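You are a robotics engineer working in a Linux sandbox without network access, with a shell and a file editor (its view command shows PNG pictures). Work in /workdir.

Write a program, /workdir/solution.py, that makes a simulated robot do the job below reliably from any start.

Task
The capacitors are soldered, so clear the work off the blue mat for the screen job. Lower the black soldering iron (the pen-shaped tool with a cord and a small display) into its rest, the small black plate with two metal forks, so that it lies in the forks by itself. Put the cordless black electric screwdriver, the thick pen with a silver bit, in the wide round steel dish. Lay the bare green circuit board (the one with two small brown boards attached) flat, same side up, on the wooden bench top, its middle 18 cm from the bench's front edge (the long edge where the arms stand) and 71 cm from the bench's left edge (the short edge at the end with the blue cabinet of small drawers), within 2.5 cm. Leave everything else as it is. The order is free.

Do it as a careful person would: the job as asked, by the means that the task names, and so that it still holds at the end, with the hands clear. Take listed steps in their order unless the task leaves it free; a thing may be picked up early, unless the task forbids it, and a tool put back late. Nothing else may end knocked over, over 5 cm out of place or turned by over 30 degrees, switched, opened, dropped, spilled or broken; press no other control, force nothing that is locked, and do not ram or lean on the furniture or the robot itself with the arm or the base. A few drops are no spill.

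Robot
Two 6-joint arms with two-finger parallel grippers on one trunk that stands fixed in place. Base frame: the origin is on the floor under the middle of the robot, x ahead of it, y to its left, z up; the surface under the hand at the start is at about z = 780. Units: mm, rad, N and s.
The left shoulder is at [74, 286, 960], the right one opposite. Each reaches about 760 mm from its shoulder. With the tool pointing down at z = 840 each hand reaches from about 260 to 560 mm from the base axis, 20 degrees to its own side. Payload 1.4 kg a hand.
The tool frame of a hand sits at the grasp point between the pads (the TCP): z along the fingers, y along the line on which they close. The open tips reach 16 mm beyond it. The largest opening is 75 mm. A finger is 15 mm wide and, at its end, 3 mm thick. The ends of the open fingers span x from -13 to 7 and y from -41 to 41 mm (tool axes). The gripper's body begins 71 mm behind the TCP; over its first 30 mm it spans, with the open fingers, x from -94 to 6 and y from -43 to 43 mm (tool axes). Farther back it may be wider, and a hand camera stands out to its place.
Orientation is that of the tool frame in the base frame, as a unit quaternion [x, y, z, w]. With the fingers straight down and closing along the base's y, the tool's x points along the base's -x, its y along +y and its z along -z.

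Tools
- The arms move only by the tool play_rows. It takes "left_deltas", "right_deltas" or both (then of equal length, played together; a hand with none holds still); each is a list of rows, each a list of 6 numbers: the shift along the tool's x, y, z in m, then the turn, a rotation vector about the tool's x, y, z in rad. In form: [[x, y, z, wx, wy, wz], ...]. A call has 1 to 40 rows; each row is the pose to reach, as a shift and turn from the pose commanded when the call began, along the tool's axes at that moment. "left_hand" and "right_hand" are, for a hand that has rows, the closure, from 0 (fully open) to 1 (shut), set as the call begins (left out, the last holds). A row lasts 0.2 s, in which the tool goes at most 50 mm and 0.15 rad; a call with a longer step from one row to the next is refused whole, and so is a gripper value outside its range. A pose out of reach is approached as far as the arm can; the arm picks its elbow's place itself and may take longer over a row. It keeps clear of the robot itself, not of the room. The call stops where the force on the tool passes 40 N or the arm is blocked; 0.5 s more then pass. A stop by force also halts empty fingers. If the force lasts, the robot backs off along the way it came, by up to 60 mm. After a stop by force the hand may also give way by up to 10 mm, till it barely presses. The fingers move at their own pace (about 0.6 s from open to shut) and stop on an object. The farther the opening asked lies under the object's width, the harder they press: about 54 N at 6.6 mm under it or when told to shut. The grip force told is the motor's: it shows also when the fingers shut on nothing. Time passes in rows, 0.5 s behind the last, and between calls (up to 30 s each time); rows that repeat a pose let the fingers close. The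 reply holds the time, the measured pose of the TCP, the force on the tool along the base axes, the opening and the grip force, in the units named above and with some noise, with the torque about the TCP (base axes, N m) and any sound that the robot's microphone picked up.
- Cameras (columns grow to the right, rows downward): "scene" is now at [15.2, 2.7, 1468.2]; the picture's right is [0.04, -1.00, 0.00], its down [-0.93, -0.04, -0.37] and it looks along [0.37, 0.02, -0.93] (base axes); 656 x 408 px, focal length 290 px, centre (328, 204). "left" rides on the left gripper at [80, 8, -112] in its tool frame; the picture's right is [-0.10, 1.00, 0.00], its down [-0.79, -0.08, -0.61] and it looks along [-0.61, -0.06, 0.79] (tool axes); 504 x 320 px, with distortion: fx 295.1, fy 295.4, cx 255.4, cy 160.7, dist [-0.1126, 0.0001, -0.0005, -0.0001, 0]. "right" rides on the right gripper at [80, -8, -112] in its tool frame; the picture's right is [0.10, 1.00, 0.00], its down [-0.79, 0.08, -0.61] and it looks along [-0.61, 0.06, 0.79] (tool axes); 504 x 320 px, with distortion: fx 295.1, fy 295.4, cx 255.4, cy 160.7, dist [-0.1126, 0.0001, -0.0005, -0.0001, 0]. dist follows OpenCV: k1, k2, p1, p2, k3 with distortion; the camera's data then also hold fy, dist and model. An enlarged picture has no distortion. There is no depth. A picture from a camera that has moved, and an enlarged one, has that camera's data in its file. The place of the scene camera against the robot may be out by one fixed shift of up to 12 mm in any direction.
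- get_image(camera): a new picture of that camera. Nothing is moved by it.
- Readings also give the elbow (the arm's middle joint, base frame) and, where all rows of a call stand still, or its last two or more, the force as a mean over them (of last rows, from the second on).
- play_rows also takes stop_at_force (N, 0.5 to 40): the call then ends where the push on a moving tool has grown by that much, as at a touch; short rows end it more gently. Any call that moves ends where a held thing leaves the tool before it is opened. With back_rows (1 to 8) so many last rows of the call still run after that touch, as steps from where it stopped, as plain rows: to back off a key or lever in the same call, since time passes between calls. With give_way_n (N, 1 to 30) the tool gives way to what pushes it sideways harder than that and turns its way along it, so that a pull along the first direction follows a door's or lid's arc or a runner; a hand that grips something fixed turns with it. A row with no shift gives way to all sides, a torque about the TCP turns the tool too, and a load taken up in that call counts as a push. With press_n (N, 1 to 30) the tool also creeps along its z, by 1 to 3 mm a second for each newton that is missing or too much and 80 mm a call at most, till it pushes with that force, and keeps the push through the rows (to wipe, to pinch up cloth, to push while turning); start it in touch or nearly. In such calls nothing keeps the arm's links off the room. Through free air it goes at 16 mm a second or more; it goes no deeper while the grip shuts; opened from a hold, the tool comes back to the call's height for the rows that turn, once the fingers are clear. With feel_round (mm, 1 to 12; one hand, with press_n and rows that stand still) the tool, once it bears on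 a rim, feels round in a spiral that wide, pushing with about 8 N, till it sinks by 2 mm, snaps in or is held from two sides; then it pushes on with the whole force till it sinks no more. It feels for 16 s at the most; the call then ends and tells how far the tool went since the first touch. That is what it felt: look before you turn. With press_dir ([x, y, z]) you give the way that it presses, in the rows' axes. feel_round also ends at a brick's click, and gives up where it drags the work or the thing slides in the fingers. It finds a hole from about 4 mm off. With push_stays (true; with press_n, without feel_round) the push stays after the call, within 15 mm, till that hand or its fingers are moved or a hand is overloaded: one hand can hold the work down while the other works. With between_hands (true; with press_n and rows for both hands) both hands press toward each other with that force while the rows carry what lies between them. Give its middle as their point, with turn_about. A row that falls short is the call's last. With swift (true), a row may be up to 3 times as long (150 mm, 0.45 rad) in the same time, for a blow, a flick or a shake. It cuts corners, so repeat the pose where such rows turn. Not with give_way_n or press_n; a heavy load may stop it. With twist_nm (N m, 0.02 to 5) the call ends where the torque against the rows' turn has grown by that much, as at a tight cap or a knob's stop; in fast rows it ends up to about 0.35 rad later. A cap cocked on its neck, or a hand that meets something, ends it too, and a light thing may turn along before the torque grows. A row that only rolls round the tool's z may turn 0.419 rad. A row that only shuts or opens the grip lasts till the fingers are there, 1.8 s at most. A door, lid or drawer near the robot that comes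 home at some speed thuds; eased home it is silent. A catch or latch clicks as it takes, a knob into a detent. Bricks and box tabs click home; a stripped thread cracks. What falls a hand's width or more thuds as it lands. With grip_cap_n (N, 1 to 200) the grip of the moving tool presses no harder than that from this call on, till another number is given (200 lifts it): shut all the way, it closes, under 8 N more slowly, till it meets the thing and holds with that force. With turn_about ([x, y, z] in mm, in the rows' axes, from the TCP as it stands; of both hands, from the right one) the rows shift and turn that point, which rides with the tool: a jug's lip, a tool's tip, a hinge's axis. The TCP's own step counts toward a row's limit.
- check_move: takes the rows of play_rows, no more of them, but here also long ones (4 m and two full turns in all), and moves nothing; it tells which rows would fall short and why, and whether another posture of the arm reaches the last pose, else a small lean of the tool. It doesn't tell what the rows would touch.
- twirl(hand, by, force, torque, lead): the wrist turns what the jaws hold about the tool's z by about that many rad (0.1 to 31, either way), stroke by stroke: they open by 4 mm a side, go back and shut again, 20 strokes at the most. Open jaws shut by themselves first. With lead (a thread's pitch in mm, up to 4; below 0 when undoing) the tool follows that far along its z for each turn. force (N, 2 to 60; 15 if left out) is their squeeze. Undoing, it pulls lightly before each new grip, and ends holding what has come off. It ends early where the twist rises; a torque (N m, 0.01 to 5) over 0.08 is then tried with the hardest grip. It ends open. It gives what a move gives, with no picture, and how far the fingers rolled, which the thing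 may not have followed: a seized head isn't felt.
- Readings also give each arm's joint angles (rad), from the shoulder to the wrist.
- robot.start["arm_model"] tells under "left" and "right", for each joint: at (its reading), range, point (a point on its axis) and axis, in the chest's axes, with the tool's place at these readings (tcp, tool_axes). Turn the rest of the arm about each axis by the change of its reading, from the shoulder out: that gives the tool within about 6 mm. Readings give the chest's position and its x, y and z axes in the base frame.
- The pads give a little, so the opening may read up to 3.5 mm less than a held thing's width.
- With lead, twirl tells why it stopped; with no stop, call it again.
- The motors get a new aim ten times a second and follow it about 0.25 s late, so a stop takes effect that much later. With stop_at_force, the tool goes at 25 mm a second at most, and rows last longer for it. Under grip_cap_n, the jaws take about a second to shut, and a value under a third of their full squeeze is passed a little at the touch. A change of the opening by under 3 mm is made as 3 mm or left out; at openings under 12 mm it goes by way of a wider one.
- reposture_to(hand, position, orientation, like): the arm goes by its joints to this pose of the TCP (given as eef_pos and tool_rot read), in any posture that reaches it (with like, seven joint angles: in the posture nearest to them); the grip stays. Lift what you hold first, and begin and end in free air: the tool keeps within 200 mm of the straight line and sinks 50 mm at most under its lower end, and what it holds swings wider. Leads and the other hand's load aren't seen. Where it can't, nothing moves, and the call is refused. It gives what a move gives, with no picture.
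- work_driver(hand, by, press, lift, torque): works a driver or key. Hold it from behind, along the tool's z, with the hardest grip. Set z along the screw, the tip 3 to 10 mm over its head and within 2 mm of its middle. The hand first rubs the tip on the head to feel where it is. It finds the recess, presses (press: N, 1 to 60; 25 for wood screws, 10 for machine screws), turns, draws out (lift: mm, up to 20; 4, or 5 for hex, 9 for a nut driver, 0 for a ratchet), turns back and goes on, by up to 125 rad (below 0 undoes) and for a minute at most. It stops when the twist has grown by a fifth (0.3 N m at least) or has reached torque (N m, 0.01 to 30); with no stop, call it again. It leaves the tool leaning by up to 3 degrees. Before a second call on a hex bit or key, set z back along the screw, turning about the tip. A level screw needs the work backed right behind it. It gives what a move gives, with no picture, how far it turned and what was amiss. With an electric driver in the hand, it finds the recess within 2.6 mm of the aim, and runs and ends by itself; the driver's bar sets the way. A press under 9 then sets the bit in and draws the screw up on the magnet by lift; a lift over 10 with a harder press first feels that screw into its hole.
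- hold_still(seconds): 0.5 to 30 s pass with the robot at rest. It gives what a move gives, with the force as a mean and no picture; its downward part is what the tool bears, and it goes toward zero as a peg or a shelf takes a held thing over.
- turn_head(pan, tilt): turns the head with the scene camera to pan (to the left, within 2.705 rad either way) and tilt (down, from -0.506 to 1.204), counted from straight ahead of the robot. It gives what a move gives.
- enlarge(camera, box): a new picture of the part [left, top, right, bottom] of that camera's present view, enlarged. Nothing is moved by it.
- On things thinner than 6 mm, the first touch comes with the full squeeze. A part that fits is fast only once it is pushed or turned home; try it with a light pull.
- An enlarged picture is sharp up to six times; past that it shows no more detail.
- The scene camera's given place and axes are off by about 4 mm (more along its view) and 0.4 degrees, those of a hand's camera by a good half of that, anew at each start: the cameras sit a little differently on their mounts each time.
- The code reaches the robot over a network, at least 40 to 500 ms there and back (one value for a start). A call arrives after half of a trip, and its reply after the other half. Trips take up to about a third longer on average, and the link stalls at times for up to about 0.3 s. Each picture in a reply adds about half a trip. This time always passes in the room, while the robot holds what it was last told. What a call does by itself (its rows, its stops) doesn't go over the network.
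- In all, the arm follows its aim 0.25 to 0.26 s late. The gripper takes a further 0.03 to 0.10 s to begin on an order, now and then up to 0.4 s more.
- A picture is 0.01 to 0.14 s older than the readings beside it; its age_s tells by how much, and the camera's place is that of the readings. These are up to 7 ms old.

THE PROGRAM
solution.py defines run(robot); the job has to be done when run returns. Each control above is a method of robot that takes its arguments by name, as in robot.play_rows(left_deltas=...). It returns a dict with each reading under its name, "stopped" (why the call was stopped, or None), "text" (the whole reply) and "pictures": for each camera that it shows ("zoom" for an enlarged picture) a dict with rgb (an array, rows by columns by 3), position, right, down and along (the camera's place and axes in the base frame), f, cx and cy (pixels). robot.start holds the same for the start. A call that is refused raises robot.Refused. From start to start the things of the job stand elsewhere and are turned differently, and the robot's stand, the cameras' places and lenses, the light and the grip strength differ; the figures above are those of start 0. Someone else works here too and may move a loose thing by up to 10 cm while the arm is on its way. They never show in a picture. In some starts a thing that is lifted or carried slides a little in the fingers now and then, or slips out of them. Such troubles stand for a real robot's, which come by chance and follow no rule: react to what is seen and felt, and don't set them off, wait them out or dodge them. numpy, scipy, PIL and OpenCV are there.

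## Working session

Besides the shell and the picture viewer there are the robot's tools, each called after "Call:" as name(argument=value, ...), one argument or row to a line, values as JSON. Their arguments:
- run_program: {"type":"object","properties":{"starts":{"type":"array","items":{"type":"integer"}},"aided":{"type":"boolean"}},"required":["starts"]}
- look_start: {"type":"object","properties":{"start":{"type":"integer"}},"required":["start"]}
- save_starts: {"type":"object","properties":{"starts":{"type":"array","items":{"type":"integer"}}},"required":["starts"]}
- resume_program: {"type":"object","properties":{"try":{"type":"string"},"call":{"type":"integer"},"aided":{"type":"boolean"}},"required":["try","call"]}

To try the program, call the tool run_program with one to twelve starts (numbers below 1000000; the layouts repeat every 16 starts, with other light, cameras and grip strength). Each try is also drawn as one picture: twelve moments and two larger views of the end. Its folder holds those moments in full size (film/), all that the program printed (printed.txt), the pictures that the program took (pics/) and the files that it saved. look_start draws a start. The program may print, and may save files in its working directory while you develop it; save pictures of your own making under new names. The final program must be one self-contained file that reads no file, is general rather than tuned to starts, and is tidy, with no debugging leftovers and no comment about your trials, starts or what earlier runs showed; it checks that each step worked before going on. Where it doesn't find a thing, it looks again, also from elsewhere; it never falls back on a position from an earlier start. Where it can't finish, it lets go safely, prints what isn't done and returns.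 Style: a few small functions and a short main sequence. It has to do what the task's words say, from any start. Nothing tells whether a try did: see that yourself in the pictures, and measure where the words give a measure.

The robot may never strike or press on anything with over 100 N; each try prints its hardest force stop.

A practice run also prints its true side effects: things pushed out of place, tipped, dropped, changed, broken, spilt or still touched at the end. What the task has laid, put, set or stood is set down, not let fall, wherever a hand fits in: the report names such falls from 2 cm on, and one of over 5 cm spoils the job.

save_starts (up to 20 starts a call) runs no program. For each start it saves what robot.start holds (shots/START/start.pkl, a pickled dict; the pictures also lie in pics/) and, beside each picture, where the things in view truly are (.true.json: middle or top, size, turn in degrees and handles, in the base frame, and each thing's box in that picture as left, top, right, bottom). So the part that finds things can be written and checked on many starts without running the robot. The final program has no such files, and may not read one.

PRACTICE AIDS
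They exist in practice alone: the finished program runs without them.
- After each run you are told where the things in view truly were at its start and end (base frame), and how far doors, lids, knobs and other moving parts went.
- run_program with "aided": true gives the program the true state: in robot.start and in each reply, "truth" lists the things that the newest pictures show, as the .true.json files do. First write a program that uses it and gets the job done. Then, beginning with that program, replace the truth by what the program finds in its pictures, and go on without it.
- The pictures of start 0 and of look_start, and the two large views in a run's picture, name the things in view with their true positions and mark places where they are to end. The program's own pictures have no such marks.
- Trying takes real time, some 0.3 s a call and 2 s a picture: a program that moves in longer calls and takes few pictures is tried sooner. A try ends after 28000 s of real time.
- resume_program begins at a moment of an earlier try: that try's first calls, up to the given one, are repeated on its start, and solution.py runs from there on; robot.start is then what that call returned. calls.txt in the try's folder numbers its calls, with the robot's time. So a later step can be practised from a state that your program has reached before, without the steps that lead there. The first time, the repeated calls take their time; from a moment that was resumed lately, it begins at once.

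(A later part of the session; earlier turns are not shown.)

View /workdir/v/a.png

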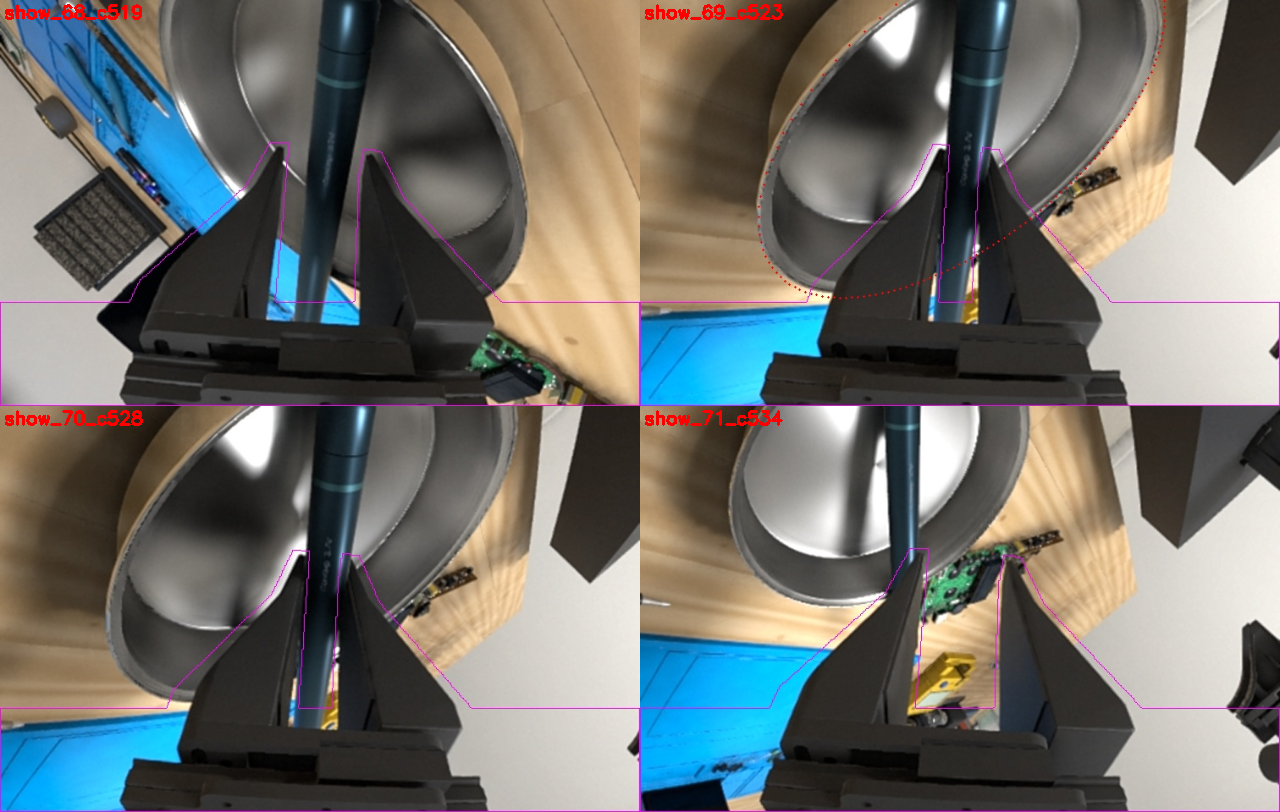

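```bash
cd /workdir && ls && wc -l src/*.py && cat dev/final.py && cat src/4_job.py
```

```text
dev
final_v1.py
final_v2.py
pics
runs
shots
solution.py
src
src_v1
src_v2
src_v3
src_v4
src_v5
src_v6
src_v7
src_v8
start0
v
  372 src/1_see.py
  169 src/2_plan.py
  216 src/3_arm.py
  396 src/4_job.py
 1153 total
#!/usr/bin/env python3
"""final build: sources without LOG/SHOW -> solution.py"""
import glob, re, ast, sys
text = ''.join(open(f).read() for f in sorted(glob.glob('/workdir/src/*.py')))
out = []
for line in text.split('\n'):
    if re.match(r'\s*(LOG|SHOW)\(', line):
        continue
    assert 'LOG(' not in line and 'SHOW(' not in line, line
    out.append(line)
text = '\n'.join(out)
tree = ast.parse(text)
names = [n.id for n in ast.walk(tree) if isinstance(n, ast.Name)] + [n.attr for n in ast.walk(tree) if isinstance(n, ast.Attribute)]
for n in ast.walk(tree):
    if isinstance(n, (ast.FunctionDef, ast.ClassDef)) and n.name not in names and not n.name.startswith('__') and n.name != 'run':
        print('unused def', n.name)
for n in set(names):
    if names.count(n) == 1:
        stores = [m for m in ast.walk(tree) if (isinstance(m, ast.Name) and m.id == n or isinstance(m, ast.Attribute) and m.attr == n) and isinstance(m.ctx, ast.Store)]
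        if stores: print('stored only', n, stores[0].lineno)
open(sys.argv[1] if len(sys.argv) > 1 else '/workdir/solution.py', 'w').write(text)
print(len(out), 'lines; longest', max(map(len, out)))


# ---------------------------------------------------------------- where the things go

FORK_TOP = TOP + 44
RADIUS = {DISH: 75.0, REST: 60.0}
ROLLED = 30.0                                # from this angle on, the screwdriver counts as rolled over
BOARD_CORNERS = [(47, -42), (47, 44), (-34, 44), (-80, 8), (-104, -48), (47, -42)]      # with the brown boards


def clearance(bench, points, holders=(DISH, REST)):
    """How far outside the dish and the rest the nearest of the points lies, seen from above."""
    gaps = [norm(np.atleast_2d(points)[:, :2] - bench.find(holder)[:2, 3], axis=1).min() - RADIUS[holder]
            for holder in holders if bench.find(holder) is not None]
    return min(gaps, default=np.inf)


def board_rim(frame):
    return place(frame, np.array(edge(GREEN, *[(x, y, 0) for x, y in BOARD_CORNERS], spacing=8))[:, :3])


def board_goals(bench, frame):
    """Poses at the board's place that keep it off other things, the least turned first."""
    if bench.spot is None:
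        bench.measure_spot()
    points = place(pose((*bench.spot, TOP)), grid((-150, 150), (-150, 150), 1.0, 0.0))
    free = is_wood(from_above(bench.views, points, 1.0)[0]).astype(np.uint8)
    covered = board_rim(frame @ np.diag([1.15, 1.15, 1, 1]))[:, :2] - bench.spot + 150
    cv2.fillConvexPoly(free, covered[:, ::-1].astype(np.int32), 1)
    room = cv2.distanceTransform(cv2.morphologyEx(free, cv2.MORPH_CLOSE, np.ones((7, 7))), cv2.DIST_L2, 3)
    goals = []
    for turn, shift in itertools.product(range(-180, 180, 15), [(0, 0), (8, 0), (-8, 0), (0, 8), (0, -8)]):
        goal = pose((*(bench.spot + shift), BOARD.height - 2), yaw_of(frame) + turn)
        cells = (board_rim(goal)[:, :2] - bench.spot + 150).astype(int)
        gap = min(room[cells[:, 0], cells[:, 1]].min(), clearance(bench, board_rim(goal)), 15)
        if gap > 2:
            goals.append((abs(turn) / 30 + norm(shift) / 2 - gap, goal))
    return [goal for _, goal in sorted(goals, key=lambda entry: entry[0])]


def iron_goals(bench, frame):
    """The pose with the handle on both forks, the cord staying on its side and the tip clear of the dish."""
    rest = bench.find(REST)
    rest = rest @ pose(yaw=0 if rest[:3, 0] @ frame[:3, 0] > 0 else 180)
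    goals = [rest @ pose((along, 0, IN_FORKS)) for along in (-26, -23, -20, -17)]
    return [max(goals, key=lambda goal: min(clearance(bench, place(goal, (-107, 0, 0)), [DISH]), 10))]


def leaning_in(dish, yaw):
    """The screwdriver is longer than the dish is wide: its rear end lies on the bottom and its front on the rim."""
    return pose(dish[:3, 3], yaw) @ pose((58, 0, 17.5), pitch=15) @ pose((-91.5, 0, 0))


def screwdriver_goals(bench, frame):
    """Poses in the dish whose overhanging bit is clear of the rest and the iron, the least turned first."""
    goals = [leaning_in(bench.find(DISH), yaw_of(frame) + turn) for turn in sorted(range(-180, 180, 15), key=abs)]
    return [goal for goal in goals if clearance(bench, place(goal, (-109, 0, 0)), [REST]) > 10]


# ---------------------------------------------------------------- whether they are there

def board_is_placed(bench):
    frame = bench.find(BOARD)
    return frame is not None and bench.spot is not None and norm(frame[:2, 3] - bench.spot) < 12


def iron_is_placed(bench):
    frame, rest = bench.find(IRON), bench.find(REST)
    if frame is None or rest is None:
        return False
    forks = place(inverse(frame) @ rest, [(-36, 0, IN_FORKS), (36, 0, IN_FORKS)])
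    LOG('iron placed?', forks.ravel())
    return np.abs(forks[:, 1:]).max() < 7 and -35 < forks[:, 0].min() < 12


def in_dish(bench):
    """The screwdriver's pose, if it lies in the dish, else None."""
    dish = bench.find(DISH)
    if dish is None:
        return None
    shifts = [pose((along, aside, 0)) for along in (-14, -7, 0, 7) for aside in range(-24, 25, 4)]
    guesses = [leaning_in(dish, yaw) @ shift for yaw in range(0, 360, 3) for shift in shifts]
    frame, share = best_fit(SCREWDRIVER, bluest(guesses, bench.views), bench.views, reach=7)
    LOG('screwdriver placed?', frame[:3, 3], yaw_of(frame), np.degrees(np.arcsin(frame[2, 0])), share)
    return frame if share > 0.38 and clearance(bench, place(frame, (86, 0, 0)), [DISH]) < 0 else None


def screwdriver_is_placed(bench):
    return in_dish(bench) is not None


def screwdriver_is_unrolled(bench):
    frame = in_dish(bench)
    return frame is None or abs(roll_of(frame, bench.views)) < ROLLED


# ---------------------------------------------------------------- picking and placing

TRIES = 12


class Job:
    """One piece of work on a thing.

    The fingertips go to the first of the `spots` in the thing's frame that has not proved `blocked`,
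    open to `opening` and close across `width`.  The hand leans by about `lean`; on the iron, that
    keeps the broad part of the fingers out of the front fork.
    """

    def __init__(self, title, work, is_done, shape, spots, width, opening, goals=None, holder=None, lean=10):
        self.title, self.work, self.is_done, self.shape = title, work, is_done, shape
        self.width, self.opening, self.goals, self.holder = width, opening, goals, holder
        self.spots, self.lean, self.round = spots, lean, shape is not BOARD
        self.tries, self.blocked, self.under_way = 0, 0, False

    def hold(self, turn, pitch, roll):
        """The hand's pose in the thing's frame."""
        spot = self.spots[self.blocked % len(self.spots)]
        fingertip = pose(spot, turn + (0 if self.round else 90)) @ pose((-5, 0, 0))
        return fingertip @ pointing(0, pitch, roll) @ inverse(pose(FINGERTIP))

    def is_held(self, arm):
        return self.width - 5 < arm.gap < self.width + 4

    def is_due(self, bench):
        """A thing that was taken but not set down is taken again, even if it has fallen onto its place."""
        return self.tries < TRIES and (self.under_way or not self.is_done(bench))


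def look_for(arms, bench, shape):
    """The thing's pose from the survey or, failing that, from the hands' cameras over the bench."""
    for x, arm in itertools.product((430, 300), arms):
        if bench.find(shape) is None:
            arm.go(pose((x, 120 * arm.sign, TOP + 200)) @ pointing(-25 * arm.sign, 25))
            arm.grip(FULL_OPENING)
            bench.found[shape] = bench.search(shape, [arm.look_at(bench.plan)])
            arm.park()
    require(bench.find(shape) is not None, f"the {shape.name} was not found")
    return bench.find(shape)


def backed(hand, by):
    """The hand drawn back so that its camera has in view what the fingers would grip."""
    return hand @ pose((0.25 * max(by - 25, 0), 0, -by))


def lifted(hand, by):
    """The hand raised, and drawn in a little so that the arm does not stretch farther."""
    return shifted(hand, (*(-0.25 * by * unit(hand[:2, 3])), by))


def can_work(arm, bench, hand, margin):
    """Whether the arm reaches the pose and the air above it, with its camera clear of the things on the bench."""
    camera = (hand @ arm.mount)[:3, 3]
    if camera[2] < TOP + 52 or np.hypot(max(clearance(bench, camera), 0), max(camera[2] - FORK_TOP, 0)) < 30:
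        return False
    if not all(map(arm.reaches, (hand, lifted(hand, 60), backed(hand, 70)), (margin, margin / 2, 0))):
        return False
    return arm.passes([lifted(hand, 60), shifted(hand, (-10, 0, -12)), backed(hand, 25), lifted(backed(hand, 25), 45)])


def choose_grip(arms, bench, job, frame):
    """The arm and the best grip with which the thing can be both taken and put down, and where it goes."""
    goals = job.goals(bench, frame)
    require(goals, "its place is not free")
    rolls = (0, 8, -8, 16, -16, 24, -24) if job.round else (0,)
    grips = sorted(itertools.product((0, 180), range(4, 47, 3), rolls),
                   key=lambda grip: abs(grip[1] - job.lean) + 2 * abs(grip[2]) + 30 * (job.round and not grip[0]))
    for margin, (turn, pitch, roll), arm in itertools.product((0.36, 0.16), grips, arms):
        if can_work(arm, bench, frame @ job.hold(turn, pitch, roll), margin):
            for goal in goals:
                if can_work(arm, bench, goal @ job.hold(turn, pitch, 0), margin):
                    LOG('choose', arm.side, margin, turn, pitch, roll, goal[:3, 3], yaw_of(goal))
                    return arm, (turn, pitch, roll), goal
    job.blocked += 1
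    raise Trouble("no hand reaches it")


def refit(job, guess, view):
    """The thing's pose as the hand's camera sees it; a rod keeps its height and its place along its axis."""
    slack = LEVEL * [0.02 if job.round else 1, 1, 1, 1, 1, 1]
    frame, share = fit(job.shape, guess, [view], slack, 7)
    if share < 0.5:
        frame, share = strongest(fit(job.shape, guess @ pose((0, aside, 0)), [view], slack, 7) for aside in (0, -9, 9))
    LOG('refit', frame[:3, 3], yaw_of(frame), np.degrees(np.arcsin(frame[2, 0])), share); SHOW(view, job.shape, frame)
    require(share > job.shape.enough - 0.1, "it is not where it was seen")
    return frame


def sight(arm, bench, job, frame, grip):
    """Brings the hand over the thing and gives its pose; both cameras together tell whether a rod lies raised."""
    arm.go(backed(frame @ job.hold(*grip), 85))
    arm.grip(job.opening)
    view = arm.look_at(bench.plan)
    if job.round:
        heights = job.shape.height + np.array(list(itertools.product((0, 18, 36), repeat=2)))
        guesses = [propped(frame, bench.views[0].camera, ends) for ends in heights]
        raised, _ = strongest(fit(job.shape, guess, [view], RAISED, helpers=bench.views) for guess in guesses)
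        LOG('raised', raised[:3, 3], place(raised, ENDS)[:, 2], frame[:3, 3])
        if place(raised, ENDS)[:, 2].max() > job.shape.height + 3:
            frame = raised
    frame = refit(job, frame, view)
    LOG('paint', paint_match(job.shape, frame, [view]))
    require(job.tries > 1 or paint_match(job.shape, frame, [view]) > 0.4, "it may have been moved along its length")
    return frame


def take(arm, bench, job, frame, grip):
    """Closes the fingers on the thing after a last look from just above it; gives its pose in the tool frame."""
    for by in (55, 38, 27):
        arm.step(backed(frame @ job.hold(*grip), by))
    hand = refit(job, frame, arm.look_at(bench.plan)) @ job.hold(*grip)
    arm.move(backed(hand, 22))
    left = arm.creep(hand)
    LOG('down', left); SHOW(arm.look())
    if left > 5:
        job.blocked += 1
        raise Trouble("the fingers met something on their way down")
    arm.grip(0)
    require(job.is_held(arm), "it is not between the fingers")
    return shifted(inverse(job.hold(*grip[:2], 0)), place(inverse(arm.pose), hand[:3, 3]) * [1, 0, 1])


def way_over(bench, job, start, goal):
    """The thing's poses on the way to above its goal, no higher than the things in between call for."""
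    rims = [board_rim(twisted(start, part * twist_to(start, goal))) for part in np.linspace(0, 1, 9)]
    height = TOP + 38 if not job.round and clearance(bench, np.vstack(rims)) > 12 else FORK_TOP + 27
    return [lifted(start, 18), lifted(start, max(height - start[2, 3], 22)), pose((*goal[:2, 3], height), yaw_of(goal))]


def check_over_goal(arm, bench, job, held):
    """Makes sure that the dish or rest is still below; gives the thing's pose in the tool frame as it is now."""
    view = arm.look_at(bench.plan)
    slack = np.array([1, 0.01, 1, 0.01, 1, 0.01] if job.round else [0.01, 1, 1, 1, 0.01, 0.01])
    frame, share = fit(job.shape, arm.pose @ held, [view], slack)
    LOG('in hand', twist_to(np.eye(4), inverse(arm.pose @ held) @ frame) * [1, 1, 1, 57, 57, 57], share); SHOW(view, job.shape, frame)
    if share > 0.6:
        held = inverse(arm.pose) @ frame
    if job.holder:
        view.hide(place(arm.pose @ held, list(itertools.product((-60, 100), (-8, 8), (-4, 4)))))
        surveyed = bench.find(job.holder)
        holder, share = fit(job.holder, surveyed, [view], LEVEL / 4)
        LOG('holder', twist_to(bench.find(job.holder), holder) * [1, 1, 1, 57, 57, 57], share); SHOW(view, job.holder, holder)
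        require(share > 0.33 and norm(holder[:3, 3] - surveyed[:3, 3]) < 8, f"the {job.holder.name} has been moved")
    return held


def let_go(arm, job):
    """Takes the push off the thing and opens the fingers; tells whether they have opened."""
    if arm.gap < job.opening - 3:
        with contextlib.suppress(Trouble):
            arm.step(arm.pose)
        arm.grip(job.opening)
    return arm.gap > job.opening - 3


def deliver(arm, bench, job, held, goal):
    """Sets the held thing down on its goal or, if that cannot be done, lowers it back onto where it came from."""
    source, passed = arm.pose, []
    try:
        for stop in way_over(bench, job, source @ held, goal):
            passed.append(stop @ inverse(held))
            arm.step(passed[-1])
            require(job.is_held(arm), "it has slipped out of the fingers")
        hand = goal @ inverse(check_over_goal(arm, bench, job, held))
        arm.move(shifted(hand, (0, 0, 22)))
        left = arm.creep(shifted(hand, (0, 0, -12)))
        LOG('put down: height', left - 12); SHOW(arm.look(), job.shape, arm.pose @ held)
        require(job.is_held(arm), "it has slipped out of the fingers")
        require(3 < left < 24, "it did not come to rest at the height of its place")
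        if not let_go(arm, job):
            arm.grip(0)
            job.blocked += 1
            raise Trouble("the fingers have no room to open")
    except Trouble:
        for stop in reversed(passed):
            if job.is_held(arm):
                with contextlib.suppress(Trouble):
                    arm.step(stop)
        if job.is_held(arm):
            arm.creep(lifted(source, -30))
        raise


def withdraw(arm, job):
    """Lets go, draws the fingers out and parks the hand."""
    let_go(arm, job)
    hand = arm.pose
    for stop in (backed(hand, 7), backed(hand, 25), lifted(backed(hand, 25), 50)):
        with contextlib.suppress(Trouble):
            arm.step(stop)
    SHOW(arm.look())
    with contextlib.suppress(Trouble):
        arm.park()


def transfer(arms, bench, job):
    if job.holder:
        look_for(arms, bench, job.holder)
    frame = look_for(arms, bench, job.shape)
    arm, grip, _ = choose_grip(arms, bench, job, frame)
    try:
        frame = sight(arm, bench, job, frame, grip)
        _, grip, goal = choose_grip([arm], bench, job, frame)
        held = take(arm, bench, job, frame, grip)
        job.blocked, job.under_way = 0, True
        deliver(arm, bench, job, held, goal)
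        job.under_way = False
    finally:
        withdraw(arm, job)


def choose_stroke(arms, bench, job, frame, turn):
    """The arm, its grip, and the first and last roll of the longest stroke toward a turn about the rod's axis."""
    for most, pitch, middle, arm in itertools.product((70, 50, 30), (4, -5, 13, 22), (0, 12, -12), arms):
        rolls = middle + np.clip(turn, -most, most) * np.array([-0.5, 0.5])
        if all(can_work(arm, bench, frame @ pose(roll=roll) @ job.hold(180, pitch, 0), 0.16) for roll in rolls):
            LOG('stroke', arm.side, pitch, rolls)
            return arm, (180, pitch, 0), rolls
    raise Trouble("no hand reaches it")


def centre_in_dish(arm, bench, frame):
    """Shifts the held screwdriver sideways onto the dish's diameter, where it does not roll away."""
    view = arm.look()
    dish, share = fit(DISH, bench.find(DISH), [view], RAISED * [1, 1, 1, 1, 0.001, 0.001], 16)
    aside = pose(yaw=yaw_of(frame))[:3, 1]
    LOG('centre', aside @ (dish[:3, 3] - frame[:3, 3]), share); SHOW(view, DISH, dish)
    if share > 0.5:
        arm.step(shifted(arm.pose, aside * (aside @ (dish[:3, 3] - frame[:3, 3]))))


def roll_back(arms, bench, job):
    """Turns the screwdriver toward the right way up, where it lies in the dish."""
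    frame = in_dish(bench)
    arm, grip, (first, last) = choose_stroke(arms, bench, job, frame, -roll_of(frame, bench.views))
    try:
        held = take(arm, bench, job, sight(arm, bench, job, frame, grip) @ pose(roll=first), grip)
        axis = arm.pose @ held
        for part in (0.5, 1):
            arm.step(axis @ pose(roll=part * (last - first)) @ inverse(held))
        centre_in_dish(arm, bench, axis)
        arm.creep(shifted(arm.pose, (0, 0, -10)))
        SHOW(arm.look())
    finally:
        withdraw(arm, job)


# ---------------------------------------------------------------- the main sequence

def list_jobs():
    """The board is held by its cartridge slot, the iron by its handle and the screwdriver clear of its keys."""
    return [Job("lay the circuit board on the bench", transfer, board_is_placed,
                BOARD, [(-17.4, y, 1) for y in (3, 12, -6)], 22, 37, board_goals),
            Job("lower the soldering iron into its rest", transfer, iron_is_placed,
                IRON, [(x, 0, -8.5) for x in (14, 27, 6)], 15, 28, iron_goals, REST, lean=25),
            Job("put the screwdriver in the dish", transfer, screwdriver_is_placed,
                SCREWDRIVER, [(x, 0, -6.5) for x in (20, -42, 50)], 16, 25, screwdriver_goals, DISH),
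            Job("leave the screwdriver the right way up", roll_back, screwdriver_is_unrolled,
                SCREWDRIVER, [(x, 0, -9) for x in (25, 32)], 16, 32)]


def prepare(robot):
    """Moves the arms out of the scene camera's view, surveys the bench and calibrates both hands."""
    arms, bench = [Arm(robot, "right"), Arm(robot, "left")], Bench(robot)
    first = [(arm.view(robot.start["pictures"][arm.side]), arm.joints) for arm in arms]
    for arm in arms:
        with contextlib.suppress(Trouble):
            arm.park()
        arm.find_fingers()
    bench.survey()
    for arm, (view, joints) in zip(arms, first):
        arm.locate(bench.plan, view, joints)
    return arms, bench


def attempt(arms, bench, job):
    """Goes at the job once, then surveys the bench to see what has come of it."""
    job.tries += 1
    try:
        job.work(arms, bench, job)
    except Trouble as why:
        LOG('TROUBLE', why)
        print(f"Could not {job.title} yet: {why}.")
    bench.survey()


def run(robot):
    arms, bench = prepare(robot)
    jobs = list_jobs()
    while job := next((job for job in jobs if job.is_due(bench)), None):
        LOG('JOB', job.title)
        attempt(arms, bench, job)
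    for job in jobs:
        if not job.is_done(bench):
            print(f"Not done: {job.title}.")
```

```bash
cd /workdir && cat src/3_arm.py
```

```text
# ---------------------------------------------------------------- arms

JOINTS = [0, 1, 3, 4, 5, 6]
FRICTION = np.array([3, 13, 4.5, 2.5, 3, 4.5]) / 1000    # rad by which each joint trails its aim
SAG = np.array([0, 3, 0, 1.5, 0, 0]) / 1000              # rad by which it gives way to the arm's weight
STRAIGHTEST_ELBOW = 0.53
FULL_OPENING = 75.0
GRIP_FORCE = 35.0
FINGERTIP = (6, 0, 16)             # the lowest corner of the fingers, in the tool frame


def pointing(yaw=0.0, pitch=0.0, roll=0.0):
    """A hand that points down, leans by pitch toward the direction yaw and by roll to the side of it."""
    return pose(yaw=yaw) @ pose(roll=roll) @ pose(pitch=180 - pitch)


class Arm:
    """An arm that learns from its camera by how much its joint readings are off."""

    def __init__(self, robot, side):
        self.robot, self.side, self.sign = robot, side, 1 if side == "left" else -1
        start, model = robot.start, robot.start["arm_model"][side]
        self.chest = rigid(np.array(start["chest axes"]).T, start["chest position"])
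        self.at, self.range, self.pivots, self.axes = (np.array(model[key])[JOINTS]
                                                       for key in ("at", "range", "point", "axis"))
        self.limits = self.range + [0.02, -0.02]
        self.limits[2, 0] = STRAIGHTEST_ELBOW
        self.tool = rigid(np.array(model["tool_axes"]).T, model["tcp"])
        self.offsets = np.zeros(9)                       # of the six joints, then of the plan against the base
        self.doubt = np.diag([0.035] * 6 + [10] * 3) ** 2
        self.lag = np.zeros(6)                           # how far each joint that has stuck is behind its aim
        self.note(start)
        self.command = self.pose
        picture = start["pictures"][side]
        self.gains = white_balance(picture)
        self.mount = self.given_mount = inverse(self.pose) @ camera_pose(picture)
        self.home, self.ready = (pose((x, y * self.sign, 1000)) @ pointing() for x, y in ((150, 500), (350, 320)))

    def forward(self, joints):
        """The tool's pose at these joint angles, and its twist per radian of each joint."""
        frame, axes, pivots = self.chest, [], []
        turns = Rotation.from_rotvec(self.axes * (joints - self.at)[:, None]).as_matrix()
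        for axis, pivot, turn in zip(self.axes, self.pivots, turns):
            axes.append(frame[:3, :3] @ axis)
            pivots.append(place(frame, pivot))
            frame = frame @ rigid(turn, pivot - turn @ pivot)
        frame = frame @ self.tool
        return frame, np.c_[np.cross(axes, frame[:3, 3] - pivots), axes].T

    def backward(self, goal, joints):
        """The joint angles near the given ones that bring the tool to the goal, or None."""
        scale = np.array([1, 1, 1, 300, 300, 300])
        for _ in range(25):
            frame, effect = self.forward(joints)
            miss, effect = twist_to(frame, goal) * scale, effect * scale[:, None]
            if np.abs(miss).max() < 0.05:
                return joints
            change = np.linalg.solve(effect.T @ effect + 10 * np.eye(6), effect.T @ miss)
            joints = joints + change * min(1, 0.5 / np.abs(change).max())
        return None

    def joints_for(self, goal):
        """The joint readings at which the hand truly is at the goal, or None."""
        joints = self.backward(shifted(goal, -self.offsets[6:]), np.array([0, 0.6, 1.2, 1.2, 1.57, 0]))
        return None if joints is None else joints - self.offsets[:6]

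    def reaches(self, goal, margin):
        """Whether the hand gets to the goal within the joints' ranges, with the elbow bent by the margin to spare."""
        joints = self.joints_for(goal)
        if joints is None or joints[2] < STRAIGHTEST_ELBOW + margin:
            return False
        return (joints > self.range[:, 0] + 0.06).all() and (joints < self.range[:, 1] - 0.06).all()

    def row_to(self, joints):
        """The shift and turn from the commanded pose to that of these joint readings, as the robot takes them."""
        shift, turn = twist_to(self.command, self.forward(joints)[0]).reshape(2, 3) @ self.command[:3, :3]
        return np.r_[shift / 1000, turn]

    def passes(self, goals):
        """Whether the hand can go through these poses without meeting the robot itself."""
        way = [self.joints_for(goal) for goal in (self.ready, *goals, self.ready)]
        if any(joints is None for joints in way):
            return False
        reply = self.robot.check_move(**{f"{self.side}_deltas": [self.row_to(joints).tolist() for joints in way]})
        LOG('  check', reply["text"][:150])
        return "fall short" not in reply["text"]

    @property
    def pose(self):
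        return shifted(self.forward(self.joints + self.offsets[:6])[0], self.offsets[6:])

    def note(self, reply):
        """Takes over the readings of a reply."""
        read = rigid(Rotation.from_quat(reply[f"{self.side}_tool_rot"]).as_matrix(), reply[f"{self.side}_eef_pos"])
        self.settle(read, np.array(reply[f"{self.side}_joint angles"])[JOINTS])
        self.gap = reply[f"{self.side}_finger_gap"]

    def settle(self, read, joints):
        exact = self.backward(read, joints)
        self.joints = joints if exact is None else exact

    def play(self, rows, **options):
        """Plays the rows and keeps track of the commanded pose."""
        try:
            reply = self.robot.play_rows(**{f"{self.side}_deltas": rows.tolist()}, **options)
        except self.robot.Refused as why:
            raise Trouble(f"a move was refused ({why})") from why
        before = self.joints
        self.note(reply)
        self.command = self.command @ twisted(np.eye(4), rows[-1] * [1000, 1000, 1000, 1, 1, 1])
        if reply["stopped"]:
            self.command = self.forward(self.joints)[0]
        elif "out of reach" in reply["text"]:
            self.command = self.forward(self.joints + np.sign(self.joints - before) * FRICTION - SAG)[0]
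        return reply["stopped"]

    def step(self, goal):
        """One straight move, with each joint's aim set past the goal by its friction but kept within its range."""
        target, before = self.joints_for(goal), self.joints
        require(target is not None, "it is out of reach")
        way = np.sign(target - before) * (np.abs(target - before) > 0.0012)
        aim = np.clip(target + way * np.maximum(FRICTION, way * self.lag), *self.limits.T)
        row = self.row_to(aim - SAG)
        length, angle = 1000 * norm(row[:3]), norm(row[3:])
        count = min(int(max(length / 20, angle / 0.07, length ** 0.5 / 1.5)) + 1, 39)
        eased = np.sin(np.linspace(0, np.pi / 2, count + 1)[1:]) ** 2
        stopped = self.play(np.outer([*eased, 1], row))
        stuck = (way != 0) & (way * (self.joints - before) < 0.5 * np.abs(target - before)) & (not stopped)
        self.lag = np.where(stuck, aim - self.joints, 0)
        LOG('    step', goal[:3, 3], 'miss', twist_to(goal, self.pose) * [1, 1, 1, 57, 57, 57], 'gap', self.gap, stopped or '')
        require(not stopped, f"the move was stopped ({stopped})")
        require(norm(self.pose[:3, 3] - goal[:3, 3]) < 30, "the arm was held back")

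    def move(self, goal):
        """Goes to the goal, and corrects if it ends far off."""
        for _ in range(3):
            self.step(goal)
            if norm(twist_to(self.pose, goal) * [1, 1, 1, 100, 100, 100]) < 5:
                break

    def creep(self, goal):
        """Goes to the goal in short steps, till it is there or touches something; gives the way left."""
        direction = unit(goal[:3, 3] - self.pose[:3, 3])
        left, pressed = norm(goal[:3, 3] - self.pose[:3, 3]), 0.0
        for _ in range(25):
            stride = min(left, 5.0)
            self.step(shifted(goal, (stride - left) * direction))
            gained = left - (goal[:3, 3] - self.pose[:3, 3]) @ direction
            left, pressed = left - gained, pressed + max(stride - gained, 2) if gained < 0.4 * stride else 0.0
            if left < 1.2 or pressed > 9:
                break
        return left

    def grip(self, gap):
        """Opens the fingers to the gap; at 0 they hold what is between them."""
        closure = float(np.clip(1 - gap / FULL_OPENING, 0, 1))
        self.play(np.zeros((8 if gap == 0 else 3, 6)), grip_cap_n=GRIP_FORCE, **{f"{self.side}_hand": closure})
        LOG('  grip', gap, '->', self.gap)

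    def go(self, goal):
        """A long move through the air, which swings round the shoulder on the way from or to the home pose."""
        if (self.pose[0, 3] < 200) != (goal[0, 3] < 200):
            self.step(self.ready)
        self.step(goal)

    def park(self):
        if norm(self.pose[:3, 3] - self.home[:3, 3]) > 40:
            self.go(self.home)

    def look(self):
        """A new view from the hand's camera."""
        picture = self.robot.get_image(camera=self.side)["pictures"][self.side]
        self.settle(camera_pose(picture) @ inverse(self.given_mount), self.joints)
        return self.view(picture)

    def view(self, picture):
        """The picture as a view from where the hand is, with the gripper marked as hidden."""
        view = View(picture, self.gains, self.pose @ self.mount)
        shared = [(7.5, 10, -13), (-40, -1, -28), (-40, -1, -70)]
        tip, base = [(7.5, -1, 17.5), (7.5, 5.5, 17), (-5, -1, 17), (-15, -1, 7)], [(7.5, 29, -55), (7.5, 29, -75)]
        for side, piece in itertools.product((1, -1), (tip, base)):
            view.hide(place(self.pose, (np.array(shared + piece) + [0, self.gap / 2, 0]) * [1, side, 1]))
        view.hidden[int(view.pixels(place(self.pose, (7, 0, -57)))[1]):] = 1
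        return view

    def find_fingers(self):
        """Corrects the camera's place on the hand by where it sees the open fingers."""
        view = self.look()
        view.hidden[:], view.camera = 0, self.mount
        fingers, share = fit(FINGERS, FINGERS_IN_TOOL, [view], np.array([4, 4, 4, 0.01, 0.01, 0.01]), 6)
        LOG('fingers', self.side, fingers[:3, 3], share)
        if share > 0.7:
            self.mount = shifted(self.mount, -fingers[:3, 3])

    def locate(self, plan, view, joints):
        """Corrects the offsets by a view that was taken at these joint readings, if it matches the plan."""
        frame, effect = self.forward(joints + self.offsets[:6])
        frame, effect = shifted(frame, self.offsets[6:]), np.c_[effect, np.eye(6, 3)]
        view.camera = frame @ self.mount
        if plan.locate(view):
            miss = twist_to(frame, view.camera @ inverse(self.mount))
            LOG('  locate', self.side, miss * [1, 1, 1, 57, 57, 57])
            self.doubt += np.diag([0.004] * 6 + [1] * 3) ** 2
            noise = np.diag([0.5] * 3 + [0.003] * 3) ** 2
            gain = self.doubt @ effect.T @ inverse(effect @ self.doubt @ effect.T + noise)
            self.offsets += gain @ miss
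            self.doubt -= gain @ effect @ self.doubt
            view.camera = shifted(self.forward(joints + self.offsets[:6])[0], self.offsets[6:]) @ self.mount
        return view

    def look_at(self, plan):
        """A new view from the hand's camera, with the hand's pose corrected by it."""
        view = self.look()
        return self.locate(plan, view, self.joints)
```

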